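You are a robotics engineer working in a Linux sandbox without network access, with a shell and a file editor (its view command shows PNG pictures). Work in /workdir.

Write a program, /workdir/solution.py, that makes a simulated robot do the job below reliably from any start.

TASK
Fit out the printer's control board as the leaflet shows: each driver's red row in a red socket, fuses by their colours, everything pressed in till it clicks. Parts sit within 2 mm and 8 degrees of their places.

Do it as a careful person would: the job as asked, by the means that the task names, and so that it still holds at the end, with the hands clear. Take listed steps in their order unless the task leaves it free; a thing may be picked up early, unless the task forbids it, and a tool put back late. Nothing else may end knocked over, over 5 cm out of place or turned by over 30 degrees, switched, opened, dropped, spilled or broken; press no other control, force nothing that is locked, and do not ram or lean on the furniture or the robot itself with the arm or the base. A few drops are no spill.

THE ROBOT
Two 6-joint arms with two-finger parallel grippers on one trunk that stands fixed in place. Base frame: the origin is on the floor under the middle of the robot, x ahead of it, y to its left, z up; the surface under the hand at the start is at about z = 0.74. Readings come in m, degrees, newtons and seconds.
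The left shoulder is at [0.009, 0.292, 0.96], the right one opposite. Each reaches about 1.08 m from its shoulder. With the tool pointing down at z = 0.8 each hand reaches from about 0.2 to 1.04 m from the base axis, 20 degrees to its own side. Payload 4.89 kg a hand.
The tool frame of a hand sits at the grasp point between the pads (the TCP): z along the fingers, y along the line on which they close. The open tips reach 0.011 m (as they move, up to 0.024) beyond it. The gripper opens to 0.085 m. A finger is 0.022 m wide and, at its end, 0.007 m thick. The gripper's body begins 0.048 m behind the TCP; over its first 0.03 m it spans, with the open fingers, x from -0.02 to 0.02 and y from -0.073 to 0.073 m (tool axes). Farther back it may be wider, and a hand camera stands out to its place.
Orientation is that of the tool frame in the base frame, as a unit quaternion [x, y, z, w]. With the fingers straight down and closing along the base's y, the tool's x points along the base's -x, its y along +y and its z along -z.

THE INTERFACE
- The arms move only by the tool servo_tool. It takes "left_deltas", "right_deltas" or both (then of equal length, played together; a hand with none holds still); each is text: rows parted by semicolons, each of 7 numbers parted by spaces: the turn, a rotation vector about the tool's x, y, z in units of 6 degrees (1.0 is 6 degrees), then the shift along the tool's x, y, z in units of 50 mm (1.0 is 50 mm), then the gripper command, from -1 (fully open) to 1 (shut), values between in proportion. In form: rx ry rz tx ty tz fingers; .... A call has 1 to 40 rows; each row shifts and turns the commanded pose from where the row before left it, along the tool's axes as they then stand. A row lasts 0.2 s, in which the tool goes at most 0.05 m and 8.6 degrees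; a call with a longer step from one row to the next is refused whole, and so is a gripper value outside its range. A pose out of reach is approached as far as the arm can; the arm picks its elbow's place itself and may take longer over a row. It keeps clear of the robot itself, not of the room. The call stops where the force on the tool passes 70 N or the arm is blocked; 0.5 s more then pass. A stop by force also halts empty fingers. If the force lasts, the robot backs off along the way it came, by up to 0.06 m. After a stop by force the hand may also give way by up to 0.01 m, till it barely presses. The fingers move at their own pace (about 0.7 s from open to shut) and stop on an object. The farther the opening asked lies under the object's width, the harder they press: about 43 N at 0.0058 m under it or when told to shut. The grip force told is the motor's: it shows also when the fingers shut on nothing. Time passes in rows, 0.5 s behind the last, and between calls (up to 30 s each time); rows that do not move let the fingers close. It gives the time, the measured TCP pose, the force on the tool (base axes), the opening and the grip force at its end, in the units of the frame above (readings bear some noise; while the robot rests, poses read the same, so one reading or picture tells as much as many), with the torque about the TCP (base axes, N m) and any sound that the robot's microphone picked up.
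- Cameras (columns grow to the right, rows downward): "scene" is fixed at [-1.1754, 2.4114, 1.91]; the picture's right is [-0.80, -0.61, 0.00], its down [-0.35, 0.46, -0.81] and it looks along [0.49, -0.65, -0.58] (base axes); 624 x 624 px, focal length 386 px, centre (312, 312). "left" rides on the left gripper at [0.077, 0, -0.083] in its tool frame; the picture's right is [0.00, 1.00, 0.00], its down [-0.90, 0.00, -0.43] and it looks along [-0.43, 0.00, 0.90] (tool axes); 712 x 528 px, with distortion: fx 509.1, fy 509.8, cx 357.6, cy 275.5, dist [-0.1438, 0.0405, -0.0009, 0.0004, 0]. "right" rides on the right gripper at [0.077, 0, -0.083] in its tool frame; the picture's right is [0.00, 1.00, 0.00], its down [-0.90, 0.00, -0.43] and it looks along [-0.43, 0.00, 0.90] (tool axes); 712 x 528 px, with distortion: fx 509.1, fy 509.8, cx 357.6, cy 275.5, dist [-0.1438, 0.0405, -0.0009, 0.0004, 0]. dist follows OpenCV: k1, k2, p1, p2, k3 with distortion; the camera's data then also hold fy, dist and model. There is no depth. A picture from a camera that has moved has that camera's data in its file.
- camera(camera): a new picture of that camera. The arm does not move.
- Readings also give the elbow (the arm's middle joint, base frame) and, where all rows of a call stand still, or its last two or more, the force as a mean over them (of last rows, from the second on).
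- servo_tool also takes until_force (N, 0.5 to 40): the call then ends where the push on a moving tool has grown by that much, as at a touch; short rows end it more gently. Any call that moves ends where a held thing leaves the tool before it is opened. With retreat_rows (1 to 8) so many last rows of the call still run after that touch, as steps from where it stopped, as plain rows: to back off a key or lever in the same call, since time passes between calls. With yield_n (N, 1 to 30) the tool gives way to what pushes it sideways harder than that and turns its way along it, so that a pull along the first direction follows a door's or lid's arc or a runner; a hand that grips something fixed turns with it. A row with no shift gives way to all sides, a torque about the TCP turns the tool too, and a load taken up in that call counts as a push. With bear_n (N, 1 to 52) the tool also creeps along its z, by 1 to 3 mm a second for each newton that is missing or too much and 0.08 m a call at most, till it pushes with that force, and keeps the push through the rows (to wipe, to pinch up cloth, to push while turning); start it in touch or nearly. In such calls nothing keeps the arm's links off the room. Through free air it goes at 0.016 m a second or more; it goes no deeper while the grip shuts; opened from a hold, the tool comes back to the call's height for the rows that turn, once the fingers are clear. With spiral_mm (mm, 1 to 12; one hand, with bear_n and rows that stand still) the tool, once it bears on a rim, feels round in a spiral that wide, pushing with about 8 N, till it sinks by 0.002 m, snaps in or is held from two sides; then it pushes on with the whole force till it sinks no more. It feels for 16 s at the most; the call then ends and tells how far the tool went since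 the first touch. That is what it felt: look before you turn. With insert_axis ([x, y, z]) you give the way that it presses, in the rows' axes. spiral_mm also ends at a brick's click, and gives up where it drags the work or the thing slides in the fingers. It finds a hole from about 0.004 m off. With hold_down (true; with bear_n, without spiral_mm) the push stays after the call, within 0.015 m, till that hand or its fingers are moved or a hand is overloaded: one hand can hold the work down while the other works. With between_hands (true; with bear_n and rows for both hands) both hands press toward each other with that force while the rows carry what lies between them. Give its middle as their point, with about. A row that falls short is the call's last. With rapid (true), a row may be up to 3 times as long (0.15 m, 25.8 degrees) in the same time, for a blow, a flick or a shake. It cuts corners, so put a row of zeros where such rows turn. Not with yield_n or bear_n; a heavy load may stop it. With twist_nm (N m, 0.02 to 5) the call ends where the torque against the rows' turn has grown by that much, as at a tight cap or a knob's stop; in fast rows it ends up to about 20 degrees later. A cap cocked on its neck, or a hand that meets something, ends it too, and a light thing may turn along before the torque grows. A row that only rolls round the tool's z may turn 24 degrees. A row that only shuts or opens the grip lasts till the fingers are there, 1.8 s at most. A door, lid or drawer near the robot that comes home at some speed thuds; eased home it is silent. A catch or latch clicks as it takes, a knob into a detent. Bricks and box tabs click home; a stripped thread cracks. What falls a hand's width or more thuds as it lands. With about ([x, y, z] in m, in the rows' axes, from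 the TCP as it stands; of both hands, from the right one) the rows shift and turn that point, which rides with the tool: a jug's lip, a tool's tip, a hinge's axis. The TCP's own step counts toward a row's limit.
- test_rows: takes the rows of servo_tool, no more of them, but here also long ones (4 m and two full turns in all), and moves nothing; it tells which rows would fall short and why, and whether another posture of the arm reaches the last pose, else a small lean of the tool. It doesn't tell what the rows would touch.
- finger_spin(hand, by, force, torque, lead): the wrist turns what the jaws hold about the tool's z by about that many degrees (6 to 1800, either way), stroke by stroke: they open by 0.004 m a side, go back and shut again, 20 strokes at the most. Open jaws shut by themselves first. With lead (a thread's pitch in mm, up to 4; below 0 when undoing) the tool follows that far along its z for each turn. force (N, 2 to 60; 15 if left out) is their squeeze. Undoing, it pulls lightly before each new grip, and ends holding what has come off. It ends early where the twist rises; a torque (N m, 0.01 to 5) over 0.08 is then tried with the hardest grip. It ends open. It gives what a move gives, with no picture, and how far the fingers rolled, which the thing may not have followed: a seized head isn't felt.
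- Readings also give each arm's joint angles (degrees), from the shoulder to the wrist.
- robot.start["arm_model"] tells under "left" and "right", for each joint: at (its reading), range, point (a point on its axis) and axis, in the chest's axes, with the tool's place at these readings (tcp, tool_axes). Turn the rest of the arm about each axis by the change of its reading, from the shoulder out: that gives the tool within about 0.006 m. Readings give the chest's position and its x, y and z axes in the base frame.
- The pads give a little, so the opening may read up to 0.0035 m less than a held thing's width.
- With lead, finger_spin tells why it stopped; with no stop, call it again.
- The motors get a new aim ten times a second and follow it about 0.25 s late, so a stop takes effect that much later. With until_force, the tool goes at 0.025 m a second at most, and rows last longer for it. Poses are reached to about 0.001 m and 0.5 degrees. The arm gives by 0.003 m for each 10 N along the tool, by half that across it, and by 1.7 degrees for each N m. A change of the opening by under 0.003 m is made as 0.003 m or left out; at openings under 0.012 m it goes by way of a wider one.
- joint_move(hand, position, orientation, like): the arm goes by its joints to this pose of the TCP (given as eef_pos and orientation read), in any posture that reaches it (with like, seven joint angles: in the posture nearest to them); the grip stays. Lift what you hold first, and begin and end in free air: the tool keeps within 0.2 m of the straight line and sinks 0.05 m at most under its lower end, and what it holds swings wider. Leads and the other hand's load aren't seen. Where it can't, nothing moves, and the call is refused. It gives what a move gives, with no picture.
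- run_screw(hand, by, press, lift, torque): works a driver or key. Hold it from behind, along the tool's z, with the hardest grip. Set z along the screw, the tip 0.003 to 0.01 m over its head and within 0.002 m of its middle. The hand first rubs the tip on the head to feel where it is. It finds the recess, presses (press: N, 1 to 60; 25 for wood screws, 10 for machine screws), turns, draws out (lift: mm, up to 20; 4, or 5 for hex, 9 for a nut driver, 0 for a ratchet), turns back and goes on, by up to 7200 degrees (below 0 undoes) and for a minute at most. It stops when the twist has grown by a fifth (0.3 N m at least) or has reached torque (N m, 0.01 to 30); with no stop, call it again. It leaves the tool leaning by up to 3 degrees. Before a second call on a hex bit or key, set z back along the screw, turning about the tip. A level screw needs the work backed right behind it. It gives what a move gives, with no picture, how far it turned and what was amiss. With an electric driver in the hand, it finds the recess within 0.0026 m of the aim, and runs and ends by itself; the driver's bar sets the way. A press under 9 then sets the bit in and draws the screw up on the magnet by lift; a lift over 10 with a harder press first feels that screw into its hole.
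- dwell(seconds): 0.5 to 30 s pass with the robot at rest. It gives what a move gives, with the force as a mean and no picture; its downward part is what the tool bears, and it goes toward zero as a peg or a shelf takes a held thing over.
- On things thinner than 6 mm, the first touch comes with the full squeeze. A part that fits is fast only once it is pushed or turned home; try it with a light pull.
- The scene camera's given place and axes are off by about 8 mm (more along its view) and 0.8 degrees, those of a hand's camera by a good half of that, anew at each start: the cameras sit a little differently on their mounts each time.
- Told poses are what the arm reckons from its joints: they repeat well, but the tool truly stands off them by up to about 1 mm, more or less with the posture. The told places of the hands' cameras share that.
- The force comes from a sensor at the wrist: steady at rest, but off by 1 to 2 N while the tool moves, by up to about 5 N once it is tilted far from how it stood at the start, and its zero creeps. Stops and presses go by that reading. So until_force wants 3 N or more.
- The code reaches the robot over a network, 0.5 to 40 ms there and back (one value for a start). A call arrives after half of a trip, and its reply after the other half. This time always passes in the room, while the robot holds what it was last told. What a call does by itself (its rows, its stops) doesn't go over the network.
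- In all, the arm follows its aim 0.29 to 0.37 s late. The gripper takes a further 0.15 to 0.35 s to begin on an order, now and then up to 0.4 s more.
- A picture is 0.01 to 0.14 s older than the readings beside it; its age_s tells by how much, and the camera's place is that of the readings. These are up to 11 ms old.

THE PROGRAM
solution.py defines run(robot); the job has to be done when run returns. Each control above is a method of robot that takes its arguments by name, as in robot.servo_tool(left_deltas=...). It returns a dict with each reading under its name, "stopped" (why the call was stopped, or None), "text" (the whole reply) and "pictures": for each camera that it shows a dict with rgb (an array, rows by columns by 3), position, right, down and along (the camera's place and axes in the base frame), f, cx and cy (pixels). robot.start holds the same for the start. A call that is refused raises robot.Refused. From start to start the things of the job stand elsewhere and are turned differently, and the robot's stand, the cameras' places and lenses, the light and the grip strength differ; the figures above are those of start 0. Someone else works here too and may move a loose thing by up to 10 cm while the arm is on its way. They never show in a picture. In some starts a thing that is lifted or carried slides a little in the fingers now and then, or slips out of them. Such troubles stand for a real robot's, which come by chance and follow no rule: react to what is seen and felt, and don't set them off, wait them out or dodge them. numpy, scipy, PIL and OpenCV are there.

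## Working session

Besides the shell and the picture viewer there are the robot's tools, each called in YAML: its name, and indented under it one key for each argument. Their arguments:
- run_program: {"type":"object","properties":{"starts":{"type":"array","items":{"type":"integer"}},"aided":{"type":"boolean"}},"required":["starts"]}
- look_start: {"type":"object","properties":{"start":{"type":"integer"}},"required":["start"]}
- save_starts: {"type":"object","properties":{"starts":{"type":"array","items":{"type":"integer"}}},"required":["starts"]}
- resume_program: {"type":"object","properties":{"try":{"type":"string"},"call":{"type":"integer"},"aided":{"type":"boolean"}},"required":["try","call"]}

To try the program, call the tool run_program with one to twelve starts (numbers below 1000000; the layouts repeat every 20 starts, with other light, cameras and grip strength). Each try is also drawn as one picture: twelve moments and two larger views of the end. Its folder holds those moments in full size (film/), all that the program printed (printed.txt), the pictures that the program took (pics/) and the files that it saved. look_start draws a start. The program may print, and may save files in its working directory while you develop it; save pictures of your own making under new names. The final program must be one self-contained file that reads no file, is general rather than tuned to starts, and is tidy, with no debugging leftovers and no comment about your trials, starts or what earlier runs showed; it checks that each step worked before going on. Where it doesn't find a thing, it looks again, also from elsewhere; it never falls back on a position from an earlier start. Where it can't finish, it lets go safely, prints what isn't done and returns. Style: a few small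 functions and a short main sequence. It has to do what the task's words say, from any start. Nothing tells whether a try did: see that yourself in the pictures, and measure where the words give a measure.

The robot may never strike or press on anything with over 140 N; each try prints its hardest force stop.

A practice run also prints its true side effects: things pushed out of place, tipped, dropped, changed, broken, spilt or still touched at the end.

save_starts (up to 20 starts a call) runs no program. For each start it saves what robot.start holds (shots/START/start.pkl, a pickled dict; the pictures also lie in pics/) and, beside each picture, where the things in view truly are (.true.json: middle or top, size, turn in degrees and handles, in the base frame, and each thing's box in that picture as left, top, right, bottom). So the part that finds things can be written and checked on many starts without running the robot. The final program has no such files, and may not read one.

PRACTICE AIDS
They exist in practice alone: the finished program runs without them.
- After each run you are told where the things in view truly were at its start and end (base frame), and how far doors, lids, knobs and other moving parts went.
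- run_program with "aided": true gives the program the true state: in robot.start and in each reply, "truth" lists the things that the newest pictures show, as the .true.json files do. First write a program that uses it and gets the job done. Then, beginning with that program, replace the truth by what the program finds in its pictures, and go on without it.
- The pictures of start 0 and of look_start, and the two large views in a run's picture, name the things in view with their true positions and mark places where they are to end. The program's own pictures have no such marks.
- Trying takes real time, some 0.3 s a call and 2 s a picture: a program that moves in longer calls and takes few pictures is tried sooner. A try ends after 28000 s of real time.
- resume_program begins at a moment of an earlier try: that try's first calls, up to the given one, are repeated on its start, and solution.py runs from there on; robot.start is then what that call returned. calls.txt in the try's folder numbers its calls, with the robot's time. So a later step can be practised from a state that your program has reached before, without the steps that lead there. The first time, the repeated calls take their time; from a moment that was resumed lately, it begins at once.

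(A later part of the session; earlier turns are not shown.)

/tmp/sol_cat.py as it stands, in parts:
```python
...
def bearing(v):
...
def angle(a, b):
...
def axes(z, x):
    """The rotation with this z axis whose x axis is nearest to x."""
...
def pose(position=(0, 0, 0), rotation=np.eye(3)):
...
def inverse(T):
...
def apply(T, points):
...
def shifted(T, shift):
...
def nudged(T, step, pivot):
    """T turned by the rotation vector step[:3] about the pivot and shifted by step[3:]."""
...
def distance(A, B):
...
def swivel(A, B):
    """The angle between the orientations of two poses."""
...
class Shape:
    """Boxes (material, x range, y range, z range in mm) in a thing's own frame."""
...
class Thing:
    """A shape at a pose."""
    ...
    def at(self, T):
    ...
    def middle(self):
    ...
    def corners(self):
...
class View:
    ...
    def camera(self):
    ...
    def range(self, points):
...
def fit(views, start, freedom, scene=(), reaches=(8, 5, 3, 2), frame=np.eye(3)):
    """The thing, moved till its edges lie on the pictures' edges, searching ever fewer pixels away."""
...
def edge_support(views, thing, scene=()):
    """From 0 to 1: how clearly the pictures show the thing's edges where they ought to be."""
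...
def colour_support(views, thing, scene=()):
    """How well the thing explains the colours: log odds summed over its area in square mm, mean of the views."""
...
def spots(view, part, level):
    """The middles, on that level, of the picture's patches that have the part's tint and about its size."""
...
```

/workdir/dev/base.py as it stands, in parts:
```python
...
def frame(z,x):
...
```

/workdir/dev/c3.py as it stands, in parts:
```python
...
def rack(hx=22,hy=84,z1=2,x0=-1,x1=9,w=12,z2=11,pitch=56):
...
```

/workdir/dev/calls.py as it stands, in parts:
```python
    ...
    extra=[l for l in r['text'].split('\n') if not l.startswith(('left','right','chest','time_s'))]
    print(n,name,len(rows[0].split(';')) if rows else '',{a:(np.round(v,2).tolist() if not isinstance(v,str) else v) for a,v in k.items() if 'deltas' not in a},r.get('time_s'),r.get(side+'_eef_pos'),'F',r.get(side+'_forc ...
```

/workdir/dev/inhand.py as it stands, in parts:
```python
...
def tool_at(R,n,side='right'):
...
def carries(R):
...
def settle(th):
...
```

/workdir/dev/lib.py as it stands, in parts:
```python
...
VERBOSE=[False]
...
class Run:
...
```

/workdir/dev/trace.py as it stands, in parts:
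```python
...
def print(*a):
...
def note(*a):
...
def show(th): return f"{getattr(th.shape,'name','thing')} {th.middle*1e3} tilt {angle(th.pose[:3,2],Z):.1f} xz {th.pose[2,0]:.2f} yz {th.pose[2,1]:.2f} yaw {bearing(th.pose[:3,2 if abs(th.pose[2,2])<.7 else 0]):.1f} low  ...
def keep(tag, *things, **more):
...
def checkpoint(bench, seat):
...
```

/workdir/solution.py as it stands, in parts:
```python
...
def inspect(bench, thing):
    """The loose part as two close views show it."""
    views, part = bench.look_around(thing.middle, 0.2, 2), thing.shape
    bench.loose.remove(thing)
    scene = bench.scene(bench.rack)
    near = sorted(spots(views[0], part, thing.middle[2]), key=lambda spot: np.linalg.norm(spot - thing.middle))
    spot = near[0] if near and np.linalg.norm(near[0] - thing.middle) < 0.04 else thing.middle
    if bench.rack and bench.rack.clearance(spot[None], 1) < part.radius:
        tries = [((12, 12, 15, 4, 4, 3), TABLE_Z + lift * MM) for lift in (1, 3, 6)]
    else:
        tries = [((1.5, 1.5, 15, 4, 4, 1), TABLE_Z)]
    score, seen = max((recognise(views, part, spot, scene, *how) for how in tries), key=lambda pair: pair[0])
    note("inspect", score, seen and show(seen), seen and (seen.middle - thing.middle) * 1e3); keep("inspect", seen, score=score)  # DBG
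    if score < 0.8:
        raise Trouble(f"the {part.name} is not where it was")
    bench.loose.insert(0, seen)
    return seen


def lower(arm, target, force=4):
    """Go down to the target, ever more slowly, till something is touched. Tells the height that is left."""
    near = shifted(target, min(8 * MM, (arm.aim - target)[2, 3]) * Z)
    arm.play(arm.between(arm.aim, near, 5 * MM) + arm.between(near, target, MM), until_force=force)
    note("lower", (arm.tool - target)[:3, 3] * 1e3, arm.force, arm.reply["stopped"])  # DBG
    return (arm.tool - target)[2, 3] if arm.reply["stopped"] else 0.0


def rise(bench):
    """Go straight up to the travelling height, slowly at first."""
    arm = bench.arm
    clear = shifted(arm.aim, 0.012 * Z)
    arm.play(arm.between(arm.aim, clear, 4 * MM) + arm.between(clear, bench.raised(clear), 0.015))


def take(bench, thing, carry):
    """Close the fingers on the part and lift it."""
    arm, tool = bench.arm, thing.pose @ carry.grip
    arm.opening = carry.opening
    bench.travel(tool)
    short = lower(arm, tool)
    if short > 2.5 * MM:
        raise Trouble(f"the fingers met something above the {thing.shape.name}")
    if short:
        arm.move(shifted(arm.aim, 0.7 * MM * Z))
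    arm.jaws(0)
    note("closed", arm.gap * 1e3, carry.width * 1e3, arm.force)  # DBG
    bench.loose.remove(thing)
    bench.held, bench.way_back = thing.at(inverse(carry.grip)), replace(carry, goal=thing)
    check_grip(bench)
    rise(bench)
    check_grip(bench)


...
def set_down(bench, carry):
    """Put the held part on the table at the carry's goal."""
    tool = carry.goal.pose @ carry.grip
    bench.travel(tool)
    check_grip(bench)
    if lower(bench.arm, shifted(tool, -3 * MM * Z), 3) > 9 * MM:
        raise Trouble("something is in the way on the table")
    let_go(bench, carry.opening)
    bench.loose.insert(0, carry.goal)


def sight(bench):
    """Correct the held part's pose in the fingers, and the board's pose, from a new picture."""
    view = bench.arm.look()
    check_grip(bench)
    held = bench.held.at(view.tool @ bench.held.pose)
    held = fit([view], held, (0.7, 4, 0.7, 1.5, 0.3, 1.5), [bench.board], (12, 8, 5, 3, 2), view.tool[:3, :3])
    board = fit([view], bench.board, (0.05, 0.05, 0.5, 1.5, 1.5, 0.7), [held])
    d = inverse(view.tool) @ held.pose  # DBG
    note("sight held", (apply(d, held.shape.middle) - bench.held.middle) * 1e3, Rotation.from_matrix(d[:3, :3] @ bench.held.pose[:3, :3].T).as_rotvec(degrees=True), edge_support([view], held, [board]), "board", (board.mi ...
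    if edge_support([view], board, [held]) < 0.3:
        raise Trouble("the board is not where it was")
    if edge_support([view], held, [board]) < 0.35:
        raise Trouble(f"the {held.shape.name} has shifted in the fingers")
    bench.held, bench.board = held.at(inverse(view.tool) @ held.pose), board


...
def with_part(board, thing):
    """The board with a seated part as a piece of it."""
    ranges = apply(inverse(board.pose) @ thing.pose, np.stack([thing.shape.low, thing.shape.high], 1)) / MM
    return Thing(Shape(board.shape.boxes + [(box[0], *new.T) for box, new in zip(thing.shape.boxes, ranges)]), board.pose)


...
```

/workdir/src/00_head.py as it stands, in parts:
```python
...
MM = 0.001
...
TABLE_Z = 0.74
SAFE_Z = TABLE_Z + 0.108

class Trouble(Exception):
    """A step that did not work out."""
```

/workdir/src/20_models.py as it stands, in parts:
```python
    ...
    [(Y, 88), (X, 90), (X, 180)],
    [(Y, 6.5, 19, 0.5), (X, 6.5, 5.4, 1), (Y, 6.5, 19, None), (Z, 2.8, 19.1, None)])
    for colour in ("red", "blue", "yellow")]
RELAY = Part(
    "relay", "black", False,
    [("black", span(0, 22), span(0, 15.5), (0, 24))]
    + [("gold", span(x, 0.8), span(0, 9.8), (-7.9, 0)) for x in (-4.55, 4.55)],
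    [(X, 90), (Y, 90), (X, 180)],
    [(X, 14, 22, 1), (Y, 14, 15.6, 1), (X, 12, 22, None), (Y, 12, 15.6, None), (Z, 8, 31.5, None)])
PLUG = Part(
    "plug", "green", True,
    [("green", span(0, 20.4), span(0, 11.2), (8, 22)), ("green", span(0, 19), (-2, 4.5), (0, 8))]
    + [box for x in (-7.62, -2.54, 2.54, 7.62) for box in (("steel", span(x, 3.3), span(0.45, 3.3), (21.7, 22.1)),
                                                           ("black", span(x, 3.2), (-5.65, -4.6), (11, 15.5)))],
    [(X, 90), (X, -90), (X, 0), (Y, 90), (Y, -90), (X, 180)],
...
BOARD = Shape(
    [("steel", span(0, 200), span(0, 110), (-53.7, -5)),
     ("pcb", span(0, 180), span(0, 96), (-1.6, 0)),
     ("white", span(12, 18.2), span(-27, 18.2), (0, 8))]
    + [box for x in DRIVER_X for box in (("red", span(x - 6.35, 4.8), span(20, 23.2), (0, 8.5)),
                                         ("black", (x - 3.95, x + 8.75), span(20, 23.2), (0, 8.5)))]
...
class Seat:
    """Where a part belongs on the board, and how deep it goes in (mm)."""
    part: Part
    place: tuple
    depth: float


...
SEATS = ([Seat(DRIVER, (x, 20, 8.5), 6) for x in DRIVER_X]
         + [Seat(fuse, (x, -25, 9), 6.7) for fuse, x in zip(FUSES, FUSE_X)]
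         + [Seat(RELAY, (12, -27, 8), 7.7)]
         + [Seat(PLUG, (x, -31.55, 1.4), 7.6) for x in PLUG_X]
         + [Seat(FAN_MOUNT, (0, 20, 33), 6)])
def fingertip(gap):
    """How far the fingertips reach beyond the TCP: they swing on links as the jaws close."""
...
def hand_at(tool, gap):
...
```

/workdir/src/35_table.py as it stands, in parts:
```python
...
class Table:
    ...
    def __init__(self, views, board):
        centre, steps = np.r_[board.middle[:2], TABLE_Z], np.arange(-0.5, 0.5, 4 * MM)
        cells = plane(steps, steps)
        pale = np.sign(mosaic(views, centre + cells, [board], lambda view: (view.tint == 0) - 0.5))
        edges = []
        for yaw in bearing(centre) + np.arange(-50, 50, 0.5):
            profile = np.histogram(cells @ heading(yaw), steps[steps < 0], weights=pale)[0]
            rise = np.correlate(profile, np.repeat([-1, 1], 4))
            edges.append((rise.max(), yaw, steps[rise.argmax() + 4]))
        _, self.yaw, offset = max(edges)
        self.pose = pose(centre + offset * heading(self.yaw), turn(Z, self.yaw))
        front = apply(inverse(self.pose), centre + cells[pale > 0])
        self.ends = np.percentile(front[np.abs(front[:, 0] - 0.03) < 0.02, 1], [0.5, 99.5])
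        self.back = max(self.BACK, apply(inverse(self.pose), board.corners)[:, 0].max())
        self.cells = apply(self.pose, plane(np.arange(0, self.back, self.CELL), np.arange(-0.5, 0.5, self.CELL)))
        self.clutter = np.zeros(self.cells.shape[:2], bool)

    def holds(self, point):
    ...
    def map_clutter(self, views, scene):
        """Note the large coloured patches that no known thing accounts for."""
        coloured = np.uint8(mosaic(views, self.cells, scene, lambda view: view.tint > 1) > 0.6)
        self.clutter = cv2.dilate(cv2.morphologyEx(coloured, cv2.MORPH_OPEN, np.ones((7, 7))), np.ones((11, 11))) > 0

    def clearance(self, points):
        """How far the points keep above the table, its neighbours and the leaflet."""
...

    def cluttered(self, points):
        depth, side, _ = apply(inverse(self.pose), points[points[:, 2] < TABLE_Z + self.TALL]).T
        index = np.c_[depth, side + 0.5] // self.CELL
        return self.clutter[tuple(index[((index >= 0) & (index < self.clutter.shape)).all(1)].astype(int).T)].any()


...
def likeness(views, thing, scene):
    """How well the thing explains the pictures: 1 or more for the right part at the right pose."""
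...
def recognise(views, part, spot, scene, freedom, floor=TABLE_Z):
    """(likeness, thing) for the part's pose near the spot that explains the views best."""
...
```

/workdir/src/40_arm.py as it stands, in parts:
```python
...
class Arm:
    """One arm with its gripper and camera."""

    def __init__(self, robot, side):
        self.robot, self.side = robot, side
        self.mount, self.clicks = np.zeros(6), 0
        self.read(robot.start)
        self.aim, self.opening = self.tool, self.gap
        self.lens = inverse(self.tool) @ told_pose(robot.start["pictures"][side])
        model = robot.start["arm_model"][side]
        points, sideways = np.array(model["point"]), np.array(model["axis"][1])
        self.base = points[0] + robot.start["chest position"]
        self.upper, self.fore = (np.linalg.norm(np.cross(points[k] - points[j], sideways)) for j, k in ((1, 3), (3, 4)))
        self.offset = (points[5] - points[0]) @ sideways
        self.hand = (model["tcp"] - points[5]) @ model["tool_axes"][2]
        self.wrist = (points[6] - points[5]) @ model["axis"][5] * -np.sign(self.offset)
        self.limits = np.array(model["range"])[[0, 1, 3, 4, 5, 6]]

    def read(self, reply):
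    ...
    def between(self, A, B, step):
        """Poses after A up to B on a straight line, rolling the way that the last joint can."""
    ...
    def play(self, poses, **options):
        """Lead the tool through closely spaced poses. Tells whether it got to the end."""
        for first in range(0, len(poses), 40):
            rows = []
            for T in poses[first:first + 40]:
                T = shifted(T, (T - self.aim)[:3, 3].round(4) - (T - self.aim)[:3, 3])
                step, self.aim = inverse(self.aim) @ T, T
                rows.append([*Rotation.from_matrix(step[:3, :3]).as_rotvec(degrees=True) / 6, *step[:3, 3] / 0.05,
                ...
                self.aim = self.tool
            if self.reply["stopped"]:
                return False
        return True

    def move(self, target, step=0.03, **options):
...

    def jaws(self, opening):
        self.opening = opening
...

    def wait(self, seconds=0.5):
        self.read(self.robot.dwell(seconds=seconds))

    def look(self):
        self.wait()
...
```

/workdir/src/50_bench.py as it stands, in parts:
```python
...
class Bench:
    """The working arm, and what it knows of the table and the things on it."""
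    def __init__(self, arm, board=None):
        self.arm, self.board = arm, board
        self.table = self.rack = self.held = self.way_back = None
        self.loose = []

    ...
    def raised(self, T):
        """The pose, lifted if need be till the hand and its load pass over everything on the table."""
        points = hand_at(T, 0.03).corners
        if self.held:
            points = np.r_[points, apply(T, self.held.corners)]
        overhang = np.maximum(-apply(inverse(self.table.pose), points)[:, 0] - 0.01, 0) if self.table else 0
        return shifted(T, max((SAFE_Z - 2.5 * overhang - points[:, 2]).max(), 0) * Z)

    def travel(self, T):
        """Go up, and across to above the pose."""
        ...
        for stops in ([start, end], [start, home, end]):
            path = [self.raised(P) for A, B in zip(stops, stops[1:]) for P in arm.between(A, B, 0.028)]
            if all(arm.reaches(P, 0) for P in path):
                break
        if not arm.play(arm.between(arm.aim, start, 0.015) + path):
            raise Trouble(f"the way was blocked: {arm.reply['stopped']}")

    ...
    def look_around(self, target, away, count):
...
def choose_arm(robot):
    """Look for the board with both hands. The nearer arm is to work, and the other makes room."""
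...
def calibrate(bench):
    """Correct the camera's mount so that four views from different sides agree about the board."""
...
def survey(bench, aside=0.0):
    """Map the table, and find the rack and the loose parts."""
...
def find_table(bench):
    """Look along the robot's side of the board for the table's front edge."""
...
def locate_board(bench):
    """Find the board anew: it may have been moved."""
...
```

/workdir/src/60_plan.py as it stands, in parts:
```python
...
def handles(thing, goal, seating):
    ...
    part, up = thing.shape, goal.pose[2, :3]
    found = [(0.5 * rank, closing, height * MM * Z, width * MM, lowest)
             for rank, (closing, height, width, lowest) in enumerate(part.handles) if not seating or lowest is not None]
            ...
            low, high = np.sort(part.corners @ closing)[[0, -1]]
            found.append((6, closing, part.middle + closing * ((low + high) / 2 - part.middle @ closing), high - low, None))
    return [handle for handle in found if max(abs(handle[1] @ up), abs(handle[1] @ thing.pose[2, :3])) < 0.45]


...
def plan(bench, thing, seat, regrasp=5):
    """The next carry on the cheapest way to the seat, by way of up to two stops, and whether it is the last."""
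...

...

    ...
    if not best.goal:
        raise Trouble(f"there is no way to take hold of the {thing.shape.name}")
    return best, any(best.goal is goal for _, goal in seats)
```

```bash
cd /workdir; git init -q . 2>/dev/null; printf 'runs\nshots\nv\npics\nstart0\n__pycache__\n' > .gitignore; git add -A >/dev/null 2>&1; git commit -qm "before batch 2" 2>&1 | tail -1
python3 - <<'E'
def sub(p,a,b):
    s=open(p).read(); assert s.count(a)==1,(p,a,s.count(a)); open(p,'w').write(s.replace(a,b))
m='src/20_models.py'
sub(m,'[(Y, 6.5, 19, 0.5), (X, 6.5, 5.4, 1), (Y, 6.5, 19, None), (Z, 2.8, 19.1, None)]','[(Y, 7, 19, 1.5), (X, 7, 5.5, 1.5), (Y, 7, 19, None), (Z, 3, 19.1, None)]')
sub(m,'[(X, 14, 22, 1), (Y, 14, 15.6, 1), (X, 12, 22, None), (Y, 12, 15.6, None), (Z, 8, 31.5, None)]','[(X, 14, 22, 2), (Y, 14, 15.6, 2), (X, 12, 22, None), (Y, 12, 15.6, None), (Z, 8, 32, None)]')
sub(m,'''    """Where a part belongs on the board, and how deep it goes in (mm)."""
    part: Part
    place: tuple
    depth: float
''','''    """Where a part belongs on the board and how deep it goes in, in mm.

    A socket that grips right behind its mouth has a rim: the shift that sets the part on it instead.
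    """
    part: Part
    place: tuple
    depth: float
    rim: tuple = None
''')
sub(m,'Seat(fuse, (x, -25, 9), 6.7)','Seat(fuse, (x, -25, 9), 6.5, (0, 3, 0))')
sub(m,'Seat(RELAY, (12, -27, 8), 7.7)','Seat(RELAY, (12, -27, 8), 7.9, (2.8, 0, 0))')
sub(m,'Seat(PLUG, (x, -31.55, 1.4), 7.6)','Seat(PLUG, (x, -31.75, 1), 8, (0, -2.6, 0))')

a='src/40_arm.py'
sub(a,'''    """One arm with its gripper and camera."""''','''    """One arm with its gripper and camera. held is the part in the fingers, in the tool's frame."""''')
sub(a,'self.mount, self.clicks = np.zeros(6), 0','self.mount, self.clicks, self.held = np.zeros(6), 0, None')
sub(a,'''            if self.reply["stopped"]:
                return False
        return True
''','''            self.check_grip()
            if self.reply["stopped"]:
                return False
        return True

    def check_grip(self):
        if self.held and (self.gap < 2 * MM or "left the tool" in str(self.reply["stopped"])):
            self.held = None
            raise Trouble("it is not in the fingers")
''')
sub(a,'''    def jaws(self, opening):''','''    def bear(self, force):
        """Push straight down with that force."""
        self.play([self.aim] * 4, bear_n=force, insert_axis=[-float(value) for value in self.tool[2, :3]])

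    def jaws(self, opening):''')
sub(a,'''        self.read(self.robot.dwell(seconds=seconds))
''','''        self.read(self.robot.dwell(seconds=seconds))
        self.check_grip()
''')

t='src/35_table.py'
sub(t,'''        self.clutter = np.zeros(self.cells.shape[:2], bool)
''','''        self.free = np.ones(self.cells.shape[:2])
''')
sub(t,'''        self.clutter = cv2.dilate(cv2.morphologyEx(coloured, cv2.MORPH_OPEN, np.ones((7, 7))), np.ones((11, 11))) > 0
''','''        clutter = cv2.morphologyEx(coloured, cv2.MORPH_OPEN, np.ones((7, 7)))
        self.free = np.minimum(cv2.distanceTransform(1 - clutter, cv2.DIST_L2, 3) * self.CELL, 1)
''')
sub(t,'''    def cluttered(self, points):
        depth, side, _ = apply(inverse(self.pose), points[points[:, 2] < TABLE_Z + self.TALL]).T
        index = np.c_[depth, side + 0.5] // self.CELL
        return self.clutter[tuple(index[((index >= 0) & (index < self.clutter.shape)).all(1)].astype(int).T)].any()
''','''    def from_clutter(self, points):
        """Each point's level distance from the nearest clutter."""
        depth, side, _ = apply(inverse(self.pose), points).T
        index = np.clip(np.c_[depth, side + 0.5] // self.CELL, 0, np.array(self.free.shape) - 1).astype(int)
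        return self.free[tuple(index.T)] + np.maximum(-depth, 0)

    def cluttered(self, points):
        return (self.from_clutter(points)[points[:, 2] < TABLE_Z + self.TALL] < 0.012).any()
''')

b='src/50_bench.py'
sub(b,'self.table = self.rack = self.held = self.way_back = None','self.table = self.rack = self.way_back = None')
sub(b,'''        """The pose, lifted if need be till the hand and its load pass over everything on the table."""
        points = hand_at(T, 0.03).corners
        if self.held:
            points = np.r_[points, apply(T, self.held.corners)]
        overhang = np.maximum(-apply(inverse(self.table.pose), points)[:, 0] - 0.01, 0) if self.table else 0
        return shifted(T, max((SAFE_Z - 2.5 * overhang - points[:, 2]).max(), 0) * Z)
''','''        """The pose, lifted if need be till the hand passes over everything. A part is carried no higher than it must."""
        points, floor = hand_at(T, 0.03).corners, SAFE_Z
        if self.arm.held:
            points = np.r_[points, apply(T, self.arm.held.corners)]
            outside = np.abs(apply(inverse(self.board.pose), points)[:, :2]) - BOARD.size[:2] / 2
            apart = np.minimum(np.linalg.norm(np.maximum(outside, 0), axis=1), self.table.from_clutter(points))
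            floor = np.clip(SAFE_Z + 0.05 - apart, LOW_Z, SAFE_Z)
        overhang = np.maximum(-apply(inverse(self.table.pose), points)[:, 0] - 0.01, 0) if self.table else 0
        return shifted(T, max((floor - 2.5 * overhang - points[:, 2]).max(), 0) * Z)
''')
sub(b,'arm.between(A, B, 0.028)]','arm.between(A, B, 0.018 if arm.held else 0.028)]')
sub(b,'''        if not arm.play(arm.between(arm.aim, start, 0.015) + path):''','''        path = [P for A, B in zip([start] + path, path) for P in ([B] if distance(A, B) < 0.045 else arm.between(A, B, 0.03))]
        if not arm.play(arm.between(arm.aim, start, 0.015) + path):''')
sub('src/00_head.py','SAFE_Z = TABLE_Z + 0.108','LOW_Z, SAFE_Z = TABLE_Z + 0.04, TABLE_Z + 0.108')

p='src/60_plan.py'
sub(p,'found = [(0.5 * rank, closing,','found = [(0.5 * rank + 3 * closing[2], closing,')
sub(p,'found.append((6, closing,','found.append((8, closing,')
E
cat > src/70_act.py <<'E'
# ---------------------------------------------------------------- handling

def inspect(bench, thing):
    """The loose part as two close views show it."""
    views, part = bench.look_around(thing.middle, 0.2, 2), thing.shape
    bench.loose.remove(thing)
    scene = bench.scene(bench.rack)
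    near = sorted(spots(views[0], part, thing.middle[2]), key=lambda spot: np.linalg.norm(spot - thing.middle))
    spot = near[0] if near and np.linalg.norm(near[0] - thing.middle) < 0.04 else thing.middle
    propped = bench.rack and bench.rack.clearance(spot[None], 1) < part.radius
    if propped:
        tries = [((12, 12, 15, 4, 4, 3), TABLE_Z + lift * MM) for lift in (1, 3, 6)]
    else:
        tries = [((0.3, 0.3, 15, 4, 4, 1), TABLE_Z)]
    score, seen = max((recognise(views, part, spot, scene, *how) for how in tries), key=lambda pair: pair[0])
    note("inspect", score, seen and show(seen), seen and (seen.middle - thing.middle) * 1e3); keep("inspect", seen, score=score)  # DBG
    if score < 0.8:
        raise Trouble("it is not where it was")
    height = seen.corners[:, 2].min() - TABLE_Z
    if height < 0 or not propped:
        seen = seen.at(shifted(seen.pose, -height * Z))
    bench.loose.insert(0, seen)
    return seen


def lower(arm, target, force=4):
    """Go down to the target, ever more slowly, till something is touched. Tells the height that is left."""
    near = shifted(target, min(8 * MM, (arm.aim - target)[2, 3]) * Z)
    arm.play(arm.between(arm.aim, near, 5 * MM) + arm.between(near, target, MM), until_force=force)
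    note("lower", (arm.tool - target)[:3, 3] * 1e3, arm.force, arm.reply["stopped"] and arm.reply["stopped"][:80])  # DBG
    return (arm.tool - target)[2, 3] if arm.reply["stopped"] else 0.0


def rise(bench):
    """Go straight up to the travelling height, slowly at first."""
    arm = bench.arm
    clear = shifted(arm.aim, 0.012 * Z)
    arm.play(arm.between(arm.aim, clear, 4 * MM) + arm.between(clear, bench.raised(clear), 0.015))


def take(bench, thing, carry):
    """Close the fingers on the part and lift it."""
    arm, tool = bench.arm, thing.pose @ carry.grip
    arm.opening = carry.opening
    bench.travel(tool)
    short = lower(arm, tool)
    if short > 2.5 * MM:
        raise Trouble("the fingers met something above it")
    if short:
        arm.move(shifted(arm.aim, 0.7 * MM * Z))
    arm.jaws(0)
    note("closed", arm.gap * 1e3, carry.width * 1e3, arm.force, (arm.tool - tool)[:3, 3] * 1e3, arm.reply[arm.side + '_finger_force'])  # DBG
    bench.loose.remove(thing)
    miss = (inverse(arm.tool) @ tool)[:3, 3] * (1, 0, 1)
    arm.held, bench.way_back = thing.at(shifted(inverse(carry.grip), miss)), replace(carry, goal=thing)
    arm.check_grip()
    rise(bench)


def let_go(bench, opening):
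    bench.arm.held = None
    bench.arm.jaws(opening)
    rise(bench)


def set_down(bench, carry):
    """Put the held part on the table at the carry's goal."""
    tool = carry.goal.pose @ inverse(bench.arm.held.pose)
    bench.travel(tool)
    if lower(bench.arm, shifted(tool, -3 * MM * Z)) > 12 * MM:
        raise Trouble("something is in the way on the table")
    let_go(bench, carry.opening)
    bench.loose.insert(0, carry.goal)


def slid(view, gripped, scene):
    """The held part, wherever it has slid or pivoted to between the pads."""
    guesses = [gripped.at(nudged(gripped.pose, np.r_[np.radians(pivot) * view.tool[:3, 1], view.tool[:3, :3] @ shift], gripped.middle))
               for pivot in range(-30, 31, 10) for shift in product(np.arange(-6, 7, 3) * MM, (0,), np.arange(-4, 9, 4) * MM)]
    guesses.sort(key=lambda guess: -colour_support([view], guess, scene))
    fits = [fit([view], guess, (0.3, 3, 0.3, 2, 0.3, 2), scene, frame=view.tool[:3, :3]) for guess in [gripped] + guesses[:8]]
    return max(fits, key=lambda thing: likeness([view], thing, scene) - swivel(thing.pose, gripped.pose) / 200)


def sight(bench, gripped):
    """Correct the held part's pose in the fingers, and the board's pose, from a new picture.

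    One picture tells little about the part's distance and tilt, so these stay as gripped unless it has slid.
    """
    view = bench.arm.look()
    gripped = gripped.at(view.tool @ gripped.pose)
    line = axes(gripped.middle - view.camera[:3, 3], view.tool[:3, 0])
    held = fit([view], gripped, (0.2, 0.2, 0.3, 0.4, 0.3, 0.1), [bench.board], frame=line)
    if np.linalg.norm(held.middle - gripped.middle) > 1.6 * MM or edge_support([view], held, [bench.board]) < 0.45:
        note("has slid?", (held.middle - gripped.middle) @ line * 1e3, edge_support([view], held, [bench.board]))  # DBG
        held = slid(view, gripped, [bench.board])
    board = fit([view], bench.board, (0.05, 0.05, 0.5, 1.5, 1.5, 0.7), [held])
    note("sight held", (held.middle - gripped.middle) @ view.tool[:3, :3] * 1e3, Rotation.from_matrix(held.pose[:3, :3] @ gripped.pose[:3, :3].T).as_rotvec(degrees=True) @ view.tool[:3, :3], edge_support([view], held, [board]), "board", (board.middle - bench.board.middle) * 1e3, bearing(board.pose[:3, 0]) - bearing(bench.board.pose[:3, 0]), edge_support([view], board, [held])); keep("sight", held, board, gripped)  # DBG
    if edge_support([view], board, [held]) < 0.3:
        raise Trouble("the board is not where it was")
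    bench.arm.held, bench.board = held.at(inverse(view.tool) @ held.pose), board
    if edge_support([view], held, [board]) < 0.35 or swivel(held.pose, gripped.pose) > 12:
        raise Trouble("it has shifted in the fingers")


def steer(arm, target, tolerance):
    """Hop till the held part's foot stands right over its place: the arm ignores steps under a millimetre."""
    aim, foot = target, apply(arm.held.pose, arm.held.shape.low[:, 2].min() * Z)
    for _ in range(6):
        arm.play(arm.between(arm.aim, shifted(aim, 3 * MM * Z), 4 * MM) + [aim])
        error = (apply(target, foot) - apply(arm.tool, foot)) * (1, 1, 0)
        note("steer", error * 1e3)  # DBG
        if np.linalg.norm(error) < tolerance:
            break
        aim = shifted(arm.aim, 0.8 * error)


def feel(arm, above, tolerance):
    """Bring the held part straight down from that pose till it bears lightly. Tells the tool's height then."""
    steer(arm, above, tolerance)
    lower(arm, shifted(arm.aim, -12 * MM * Z), 5)
    arm.bear(6)
    return arm.tool[2, 3]


def press(arm, clicks):
    """Push straight down, ever harder, till there has been one more click than given, and then right home."""
    for force in (16, 24, 32, 40, 48, 52, 52):
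        clicked = arm.clicks > clicks
        arm.bear(force)
        note("press", force, arm.tool[:3, 3] * 1e3, arm.force, arm.reply.get("heard"))  # DBG
        if clicked:
            break
    return arm.clicks > clicks


def press_on_top(bench, thing, clicks):
    """Press a part that stands in its socket with the shut fingers."""
    arm, top = bench.arm, apply(thing.pose, thing.shape.high[:, 2].max() * Z)
    tool = pose(top - fingertip(0) * arm.aim[:3, 2], arm.aim[:3, :3])
    arm.jaws(0)
    bench.travel(tool)
    lower(arm, shifted(tool, -2 * MM * Z))
    clicked = press(arm, clicks)
    rise(bench)
    return clicked


def insert(bench, seat, carry):
    """Lead the held part into its seat and press it home. Tells whether it clicked."""
    arm, home = bench.arm, inverse(bench.board.pose) @ carry.goal.pose
    clicks, gripped = arm.clicks, arm.held

    def over(height, aside=(0, 0, 0)):
        shift = bench.board.pose[:3, :3] @ (aside + (seat.depth + height) * Z) * MM
        return shifted(bench.board.pose @ home, shift) @ inverse(arm.held.pose)

    def state(tag):  # DBG
        d = inverse(bench.board.pose @ home) @ arm.tool @ arm.held.pose  # DBG
        tr = [t for t in arm.reply.get('truth', []) if np.linalg.norm(np.array(t['centre']) - apply(bench.board.pose @ home, seat.part.middle)) < 0.015 and 'unit' not in t['name']]  # DBG
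        note(tag, d[:3, 3] * 1e3, Rotation.from_matrix(d[:3, :3]).as_rotvec(degrees=True), arm.force, round(arm.gap * 1e3, 1), arm.reply.get('heard'), [(t['centre'], t['yaw'], t['tilt']) for t in tr])  # DBG
    bench.travel(over(0))
    sight(bench, gripped)
    arm.move(over(9), 4 * MM, until_force=5)
    sight(bench, gripped)
    mouth = feel(arm, over(2.5, seat.rim), 0.7 * MM) if seat.rim else over(-2)[2, 3]
    state("rim")  # DBG
    for aside in (0 * X, 0 * X, X, -X, Y, -Y):
        entered = feel(arm, over(2.5, aside), 0.35 * MM) < mouth - MM
        state("touch")  # DBG
        if entered and press(arm, clicks) or not arm.move(shifted(arm.tool, 4 * MM * Z), MM, until_force=4):
            break
        arm.move(over(9), 4 * MM)
        sight(bench, gripped)
    else:
        raise Trouble("it does not go in")
    state("pressed")  # DBG
    let_go(bench, carry.opening)
    thing = carry.goal.at(bench.board.pose @ home)
    bench.board = with_part(bench.board, thing)
    return arm.clicks > clicks or press_on_top(bench, thing, clicks)


def with_part(board, thing):
    """The board with a seated part as a piece of it."""
    ranges = apply(inverse(board.pose) @ thing.pose, np.stack([thing.shape.low, thing.shape.high], 1)) / MM
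    return Thing(Shape(board.shape.boxes + [(box[0], *new.T) for box, new in zip(thing.shape.boxes, ranges)]), board.pose)


E
cat > src/90_main.py <<'E'
# ---------------------------------------------------------------- the job

def empty_hand(bench):
    """Lift the hand, and put what it holds back where it was taken from."""
    rise(bench)
    if bench.arm.held:
        set_down(bench, bench.way_back)


def fit_part(bench, seat):
    """Bring a part to the seat, carry by carry, and take stock anew after each mishap."""
    mishaps, stale = 0, False
    for _ in range(16):
        try:
            if stale:
                empty_hand(bench)
                locate_board(bench)
                survey(bench, 0.06 * (mishaps % 3 - 1))
                stale = False
            checkpoint(bench, seat)  # DBG
            things = [thing for thing in bench.loose if thing.shape is seat.part]
            if not things:
                raise Trouble("it is not to be seen")
            thing = inspect(bench, things[0])
            carry, last = plan(bench, thing, seat)
            note('plan', carry.cost, carry.width * 1e3, angle((thing.pose @ carry.grip)[:3, 2], -Z), angle((carry.goal.pose @ carry.grip)[:3, 2], -Z), show(carry.goal))  # DBG
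            take(bench, thing, carry)
            if last:
                return insert(bench, seat, carry)
            set_down(bench, carry)
        except Trouble as trouble:
            print(f"{seat.part.name}: {trouble}")
            mishaps, stale = mishaps + 1, True
            if mishaps > 3:
                break
    empty_hand(bench)
    return False


def fit_all(bench, seats):
    for done, seat in enumerate(seats):
        if not fit_part(bench, seat):
            print("Not done:", seat.part.name)
    bench.look_around(bench.board.pose[:3, 3], 0.27, 2)  # DBG
    print("Finished.")


def run(robot):
    bench = choose_arm(robot)
    find_table(bench)
    calibrate(bench)
    survey(bench)
    fit_all(bench, SEATS)
E
sed -i 's/raise Trouble(f"there is no way to take hold of the {thing.shape.name}")/raise Trouble("there is no way to take hold of it")/' src/60_plan.py
grep -n "\.held" src/5* src/6*; python3 -m pyflakes --version 2>/dev/null
cat > /tmp/a.py <<'E'
exec(open('dev/inhand.py').read())
exec(open('dev/fake.py').read())
VERBOSE[0]=True
R=Run('016_start0')
class A: pass
for c in carries(R):
    th=R.things('inspect',c['inspect'])[0]; views=[R.view(k) for k in [m for m in R.ns if m<=c['inspect']][-2:]]
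    th=settle(fit(views,settle(th),(.3,.3,5,2,2,1),(),(5,3,2)))
    prior=th.at(inverse(tool_at(R,c['closed']))@th.pose); prior=prior.at(shifted(prior.pose,-prior.middle[1]*Y))
    s=c['sights'][1]; v=R.view(s); b=Bench(A(),R.things('sight',s)[1]); b.arm.look=lambda:v
    print(th.shape.name,s); sight(b,prior); ref=b.arm.held
    VERBOSE[0]=False
    for d,r in (((0,0,-3),0),((2,0,-4),6),((-3,0,0),-10),((0,0,-6),0)):
        t=time.time(); g=prior.at(nudged(prior.pose,np.r_[0,np.radians(r),0,np.array(d)*MM],prior.middle))
        try: sight(b,g); e=''
        except Trouble as x: e=x
        foot=th.shape.low[:,2].min()*Z
        print('    ',d,r,np.round((apply(b.arm.held.pose,foot)-apply(ref.pose,foot))*1e3,1),round(swivel(b.arm.held.pose,ref.pose),1),e,round(time.time()-t,1))
    VERBOSE[0]=True
E
python3 /tmp/a.py 2>&1 | cut -c1-150
```

```text
bash: line 109: git: command not found
src/50_bench.py:20:        if self.arm.held:
src/50_bench.py:21:            points = np.r_[points, apply(T, self.arm.held.corners)]
src/50_bench.py:35:            path = [self.raised(P) for A, B in zip(stops, stops[1:]) for P in arm.between(A, B, 0.018 if arm.held else 0.028)]
driver 74
sight held [0.626 0.131 0.471] [-0.087  0.006  0.116] 0.611 board [-0.001 -0.021  0.004] 0.013 0.512
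     (0, 0, -3) 0 [ 0.2  0.  -0.2] 0.1  2.6
     (2, 0, -4) 6 [-0.7 -0.1  1.1] 0.1  2.3
     (-3, 0, 0) -10 [-0.5 -0.1  1.1] 0.9  2.6
     (0, 0, -6) 0 [ 0.1  0.  -0.1] 0.2  2.6
blue fuse 313
sight held [0.54  0.222 0.396] [-0.126 -0.184  0.17 ] 0.65 board [-0.002  0.001 -0.   ] 0.003 0.64
     (0, 0, -3) 0 [-0.4 -0.   0. ] 1.0  2.5
     (2, 0, -4) 6 [-0.1  0.  -0.4] 1.2  2.5
     (-3, 0, 0) -10 [-0.2 -0.  -0.2] 1.1  2.5
     (0, 0, -6) 0 [-0.3 -0.  -0.1] 1.3  2.6
blue fuse 470
sight held [0.199 0.165 0.154] [-0.062 -0.083  0.091] 0.633 board [-0.003 -0.004  0.016] -0.001 0.613
     (0, 0, -3) 0 [-0.1  0.  -0.4] 1.1  2.5
     (2, 0, -4) 6 [ 0.1  0.  -0.7] 1.5  2.6
     (-3, 0, 0) -10 [ 0.1  0.  -0.7] 1.3  2.6
     (0, 0, -6) 0 [ 0.2  0.  -0.8] 1.4  2.5
blue fuse 541
sight held [0.355 0.175 0.27 ] [-0.003 -0.083  0.011] 0.694 board [-0.004  0.005  0.038] -0.003 0.611
     (0, 0, -3) 0 [-0.6 -0.   0.9] 0.1  2.6
     (2, 0, -4) 6 [-1.1 -0.1  1.7] 0.2  2.7
     (-3, 0, 0) -10 [-1.  -0.   0.4] 2.3  2.6
     (0, 0, -6) 0 [-0.3 -0.   0.2] 0.6  2.6
blue fuse 614
sight held [0.472 0.163 0.346] [-0.121 -0.137  0.151] 0.625 board [-0.005 -0.005  0.024] -0.003 0.611
     (0, 0, -3) 0 [ 0.   0.  -0.5] 1.2  2.5
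     (2, 0, -4) 6 [-1.1 -0.   1. ] 1.2  2.6
     (-3, 0, 0) -10 [ 0.1  0.  -0.6] 1.2  2.6
     (0, 0, -6) 0 [-0.   0.  -0.4] 1.1  2.6
relay 678
sight held [ 0.371 -0.116  0.332] [-0.009 -0.114  0.036] 0.68 board [ 0.014 -0.032  0.017] 0.12 0.564
     (0, 0, -3) 0 [-1.  -0.   0.8] 0.6  2.7
     (2, 0, -4) 6 [-1.1 -0.   0.9] 0.7  2.7
     (-3, 0, 0) -10 [-1.2 -0.   1. ] 0.6  2.5
     (0, 0, -6) 0 [-1.1 -0.   0.9] 0.8  2.6
relay 749
sight held [ 0.397 -0.159  0.338] [ 0.078 -0.185 -0.07 ] 0.698 board [-0.005 -0.039  0.023] 0.117 0.563
     (0, 0, -3) 0 [-1.  -0.   0.8] 0.6  2.7
     (2, 0, -4) 6 [-1.2 -0.   1.1] 0.6  2.7
     (-3, 0, 0) -10 [-1.1 -0.   1. ] 0.6  2.8
     (0, 0, -6) 0 [-1.  -0.   0.9] 0.6  2.7
relay 820
sight held [ 0.538 -0.239  0.448] [ 0.292 -0.165 -0.302] 0.785 board [ 0.013 -0.009  0.005] 0.024 0.607
     (0, 0, -3) 0 [-0.9 -0.   0.7] 0.8  2.7
     (2, 0, -4) 6 [ 4.   0.1 -4.2] 6.2  0.3
     (-3, 0, 0) -10 [-0.8 -0.   0.7] 0.8  2.7
     (0, 0, -6) 0 [-0.7 -0.   0.5] 0.8  2.6
relay 892
sight held [ 0.521 -0.206  0.434] [ 0.06  -0.16  -0.042] 0.71 board [ 0.018 -0.029 -0.002] 0.1 0.564
     (0, 0, -3) 0 [-1.3 -0.1  1.2] 0.6  2.6
     (2, 0, -4) 6 [-1.1 -0.1  1. ] 0.6  2.5
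     (-3, 0, 0) -10 [-1.3 -0.1  1.3] 0.6  2.6
     (0, 0, -6) 0 [-1.  -0.1  0.9] 0.6  2.7
relay 961
sight held [ 0.127 -0.181  0.12 ] [ 0.014 -0.114 -0.002] 0.715 board [ 0.002 -0.028  0.009] 0.1 0.571
     (0, 0, -3) 0 [-1.3 -0.   1.1] 0.8  2.6
     (2, 0, -4) 6 [-1.  -0.   0.9] 0.7  2.7
     (-3, 0, 0) -10 [-1.4 -0.   1.2] 0.7  2.6
     (0, 0, -6) 0 [-0.9 -0.   0.8] 0.7  2.4
relay 1028
sight held [ 0.259 -0.053  0.267] [-0.012 -0.077  0.017] 0.689 board [-0.014 -0.02   0.025] 0.055 0.535
     (0, 0, -3) 0 [-0.7 -0.   0.7] 0.4  2.5
     (2, 0, -4) 6 [-0.9 -0.   0.9] 0.4  2.5
     (-3, 0, 0) -10 [-0.9 -0.   0.9] 0.3  2.5
     (0, 0, -6) 0 [-0.8 -0.   0.8] 0.4  2.5
plug 1137
sight held [ 0.524 -0.265  0.391] [-0.249 -0.038  0.129] 0.75 board [ 0.    -0.007 -0.012] -0.003 0.607
     (0, 0, -3) 0 [-0.  0.  0.] 0.2  2.8
     (2, 0, -4) 6 [ 0.1  0.  -0.1] 0.2  2.8
     (-3, 0, 0) -10 [-0.6 -0.   0.9] 0.2  2.6
     (0, 0, -6) 0 [-0.2  0.   0.3] 0.1  2.6
plug 1241
sight held [ 0.021 -0.553 -0.001] [ 0.254 -0.034 -0.285] 0.801 board [ 0.    -0.006 -0.012] -0.003 0.613
     (0, 0, -3) 0 [-0.3 -0.   0.3] 0.2  2.6
     (2, 0, -4) 6 [-0.3 -0.   0.2] 0.2  2.9
     (-3, 0, 0) -10 [-0.3 -0.   0.3] 0.3  2.8
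     (0, 0, -6) 0 [-0.4 -0.   0.4] 0.3  2.9
plug 1313
sight held [-0.05  -0.257 -0.046] [ 0.077 -0.046 -0.078] 0.768 board [ 0.    -0.012 -0.014] -0.009 0.607
     (0, 0, -3) 0 [ 0.2  0.  -0.4] 0.3  2.8
     (2, 0, -4) 6 [-0.2  0.   0.1] 0.3  2.7
     (-3, 0, 0) -10 [-0.1  0.   0. ] 0.2  2.8
     (0, 0, -6) 0 [ 0.1  0.  -0.4] 0.6  2.8
plug 1399
sight held [ 0.101 -0.341  0.066] [-0.212 -0.027  0.271] 0.562 board [ 0.005 -0.013 -0.026] 0.007 0.63
     (0, 0, -3) 0 [-0.4 -0.   0.5] 0.0  2.8
     (2, 0, -4) 6 [11.5 -0.  -1.6] 21.6 it has shifted in the fingers 2.9
     (-3, 0, 0) -10 [-0.4 -0.   0.5] 0.0  2.8
     (0, 0, -6) 0 [-0.8 -0.   1.5] 0.6  2.8
fan mount 1441
sight held [ 0.237  0.088 -0.024] [-0.094  0.317  0.463] 0.593 board [-0.005  0.003 -0.02 ] -0.008 0.587
     (0, 0, -3) 0 [ 0.5  0.1 -0.6] 0.2  2.6
     (2, 0, -4) 6 [ 0.5  0.1 -0.7] 0.2  2.6
     (-3, 0, 0) -10 [ 0.5  0.1 -0.6] 0.2  2.6
     (0, 0, -6) 0 [ 0.5  0.1 -0.6] 0.2  2.5
```

```bash
cd /workdir; rm -f .gitignore; mkdir -p bak; cp -r src bak/src_019; dev/mk.sh
```

```text
(no output)
```

run_program:
  starts: [2,7]
  aided: true

```text
start 2: the program ran to its end; ended at 3061 s after 1523 calls; force stops 2, the hardest at 70 N; side effects: none; picture: runs/019_start2/film.png
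truly, at the start (base frame, m): control unit middle [0.832, -0.26, 0.786], turned -90.0 degrees; stepper driver middle [0.733, -0.242, 0.747], turned 122.0 degrees; stepper driver middle [0.67, -0.104, 0.747], turned 142.0 degrees; stepper driver middle [0.737, -0.165, 0.747], turned 76.0 degrees; stepper driver middle [0.707, -0.023, 0.751], turned -27.0 degrees; stepper driver middle [0.918, -0.125, 0.747], turned -161.0 degrees; red fuse middle [0.845, -0.526, 0.742], turned -109.0 degrees; blue fuse middle [0.694, -0.37, 0.742], turned -70.0 degrees; yellow fuse middle [0.759, -0.491, 0.742], turned 128.0 degrees; relay middle [0.934, -0.22, 0.748], turned 20.0 degrees; terminal plug middle [0.94, -0.361, 0.746], turned -29.0 degrees; terminal plug middle [0.778, -0.613, 0.746], turned -130.0 degrees; fan mount middle [0.67, -0.24, 0.747], turned -83.0 degrees; fuse rack middle [0.802, -0.42, 0.745], turned -90.0 degrees
truly, at the end (base frame, m): control unit middle [0.842, -0.262, 0.786], turned -85.0 degrees; stepper driver middle [0.865, -0.288, 0.807], turned -85.0 degrees; stepper driver middle [0.857, -0.204, 0.807], turned -85.0 degrees; stepper driver middle [0.867, -0.316, 0.807], turned -85.0 degrees; stepper driver middle [0.862, -0.26, 0.807], turned -86.0 degrees; stepper driver middle [0.86, -0.232, 0.807], turned -85.0 degrees; red fuse middle [0.666, -0.075, 0.742], turned 0.0 degrees; blue fuse middle [0.813, -0.216, 0.805], turned -85.0 degrees; yellow fuse middle [0.816, -0.242, 0.805], turned -85.0 degrees; relay middle [0.817, -0.276, 0.81], turned -85.0 degrees; terminal plug middle [0.814, -0.306, 0.805], turned -85.0 degrees; terminal plug middle [0.817, -0.336, 0.805], turned -85.0 degrees; fan mount middle [0.862, -0.26, 0.833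], turned 95.0 degrees; fuse rack middle [0.802, -0.42, 0.745], turned -90.0 degrees; control board leaflet middle [1.098, -0.353, 0.873], turned -87.0 degrees; red tape gun middle [0.816, 0.109, 0.769], turned 10.0 degrees
truly, parts that move: shipping carton left bottom flap turns from 90 (shut) to 0 (open) degrees: 0 at the start, 0 to 0 on the way, 0 at the end; shipping carton right bottom flap turns from 90 (shut) to 0 (open) degrees: -0 at the start, -0 to -0 on the way, -0 at the end; shipping carton right wall turns from 90 (shut) to 0 (open) degrees: 2 at the start, 2 to 2 on the way, 2 at the end; shipping carton back bottom flap turns from 90 (shut) to 0 (open) degrees: 0 at the start, 0 to 0 on the way, 0 at the end; shipping carton back wall turns from 90 (shut) to 0 (open) degrees: 178 at the start, 178 to 178 on the way, 178 at the end; shipping carton right top flap turns from 90 (shut) to 0 (open) degrees: -0 at the start, -0 to -0 on the way, -0 at the end; shipping carton back top flap turns from 90 (shut) to 0 (open) degrees: 0 at the start, 0 to 0 on the way, 0 at the end
[51] driver: it is not in the fingers
[428] red fuse: it does not go in
[540] red fuse: it does not go in
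[658] red fuse: it does not go in
[759] red fuse: it does not go in
[765] Not done: red fuse
[803] blue fuse: it is not where it was
[847] blue fuse: it has shifted in the fingers
[971] yellow fuse: it is not where it was
[1172] plug: it does not go in
[1367] plug: it does not go in
[1487] Not done: plug
[1523] Finished.
[1523] cpu 362.149

start 7: the program ran to its end; ended at 2664 s after 1273 calls; force stops 0; side effects: none; picture: runs/019_start7/film.png
truly, at the start (base frame, m): control unit middle [0.85, -0.171, 0.786], turned 76.0 degrees; stepper driver middle [0.696, -0.007, 0.747], turned -124.0 degrees; stepper driver middle [0.739, 0.007, 0.747], turned 94.0 degrees; stepper driver middle [0.794, -0.018, 0.747], turned -120.0 degrees; stepper driver middle [0.83, 0.056, 0.747], turned -73.0 degrees; stepper driver middle [0.947, 0.003, 0.747], turned 138.0 degrees; red fuse middle [0.854, -0.404, 0.742], turned -14.0 degrees; blue fuse middle [0.685, -0.339, 0.742], turned 97.0 degrees; yellow fuse middle [0.796, -0.414, 0.742], turned 9.0 degrees; relay middle [0.908, -0.391, 0.748], turned 47.0 degrees; terminal plug middle [0.936, -0.342, 0.746], turned 3.0 degrees; terminal plug middle [0.721, -0.427, 0.746], turned 70.0 degrees; fan mount middle [0.669, -0.174, 0.747], turned -99.0 degrees; red tape gun middle [0.816, 0.209, 0.769], turned 10.0 degrees
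truly, at the end (base frame, m): control unit middle [0.848, -0.169, 0.786], turned 77.0 degrees; stepper driver middle [0.822, -0.192, 0.807], turned 76.0 degrees; stepper driver middle [0.841, -0.11, 0.807], turned 76.0 degrees; stepper driver middle [0.828, -0.165, 0.807], turned 76.0 degrees; stepper driver middle [0.834, -0.138, 0.807], turned -103.0 degrees; stepper driver middle [0.816, -0.22, 0.807], turned 76.0 degrees; red fuse middle [0.856, -0.247, 0.805], turned -103.0 degrees; blue fuse middle [0.862, -0.222, 0.805], turned 77.0 degrees; yellow fuse middle [0.87, -0.19, 0.8], turned -103.0 degrees; relay middle [0.874, -0.163, 0.812], turned 77.0 degrees; terminal plug middle [0.895, -0.106, 0.805], turned 76.0 degrees; terminal plug middle [0.888, -0.136, 0.805], turned 77.0 degrees; fan mount middle [0.828, -0.165, 0.833], turned -103.0 degrees; fuse rack middle [0.802, -0.32, 0.745], turned -90.0 degrees; control board leaflet middle [1.108, -0.098, 0.873], turned -89.0 degrees; red tape gun middle [0.816, 0.209, 0.769], turned 10.0 degrees
truly, parts that move: shipping carton back bottom flap turns from 90 (shut) to 0 (open) degrees: 0 at the start, 0 to 0 on the way, 0 at the end; shipping carton right bottom flap turns from 90 (shut) to 0 (open) degrees: -0 at the start, -0 to -0 on the way, -0 at the end; shipping carton right wall turns from 90 (shut) to 0 (open) degrees: 2 at the start, 2 to 2 on the way, 2 at the end; shipping carton back top flap turns from 90 (shut) to 0 (open) degrees: 0 at the start, 0 to 0 on the way, 0 at the end; shipping carton right top flap turns from 90 (shut) to 0 (open) degrees: -0 at the start, -0 to -0 on the way, -0 at the end
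[519] yellow fuse: it does not go in
[627] Not done: yellow fuse
[638] relay: it is not in the fingers
[683] relay: it is not in the fingers
[788] Not done: relay
[894] plug: it does not go in
[1053] plug: it does not go in
[1167] plug: it does not go in
[1273] Finished.
[1273] cpu 326.37
```

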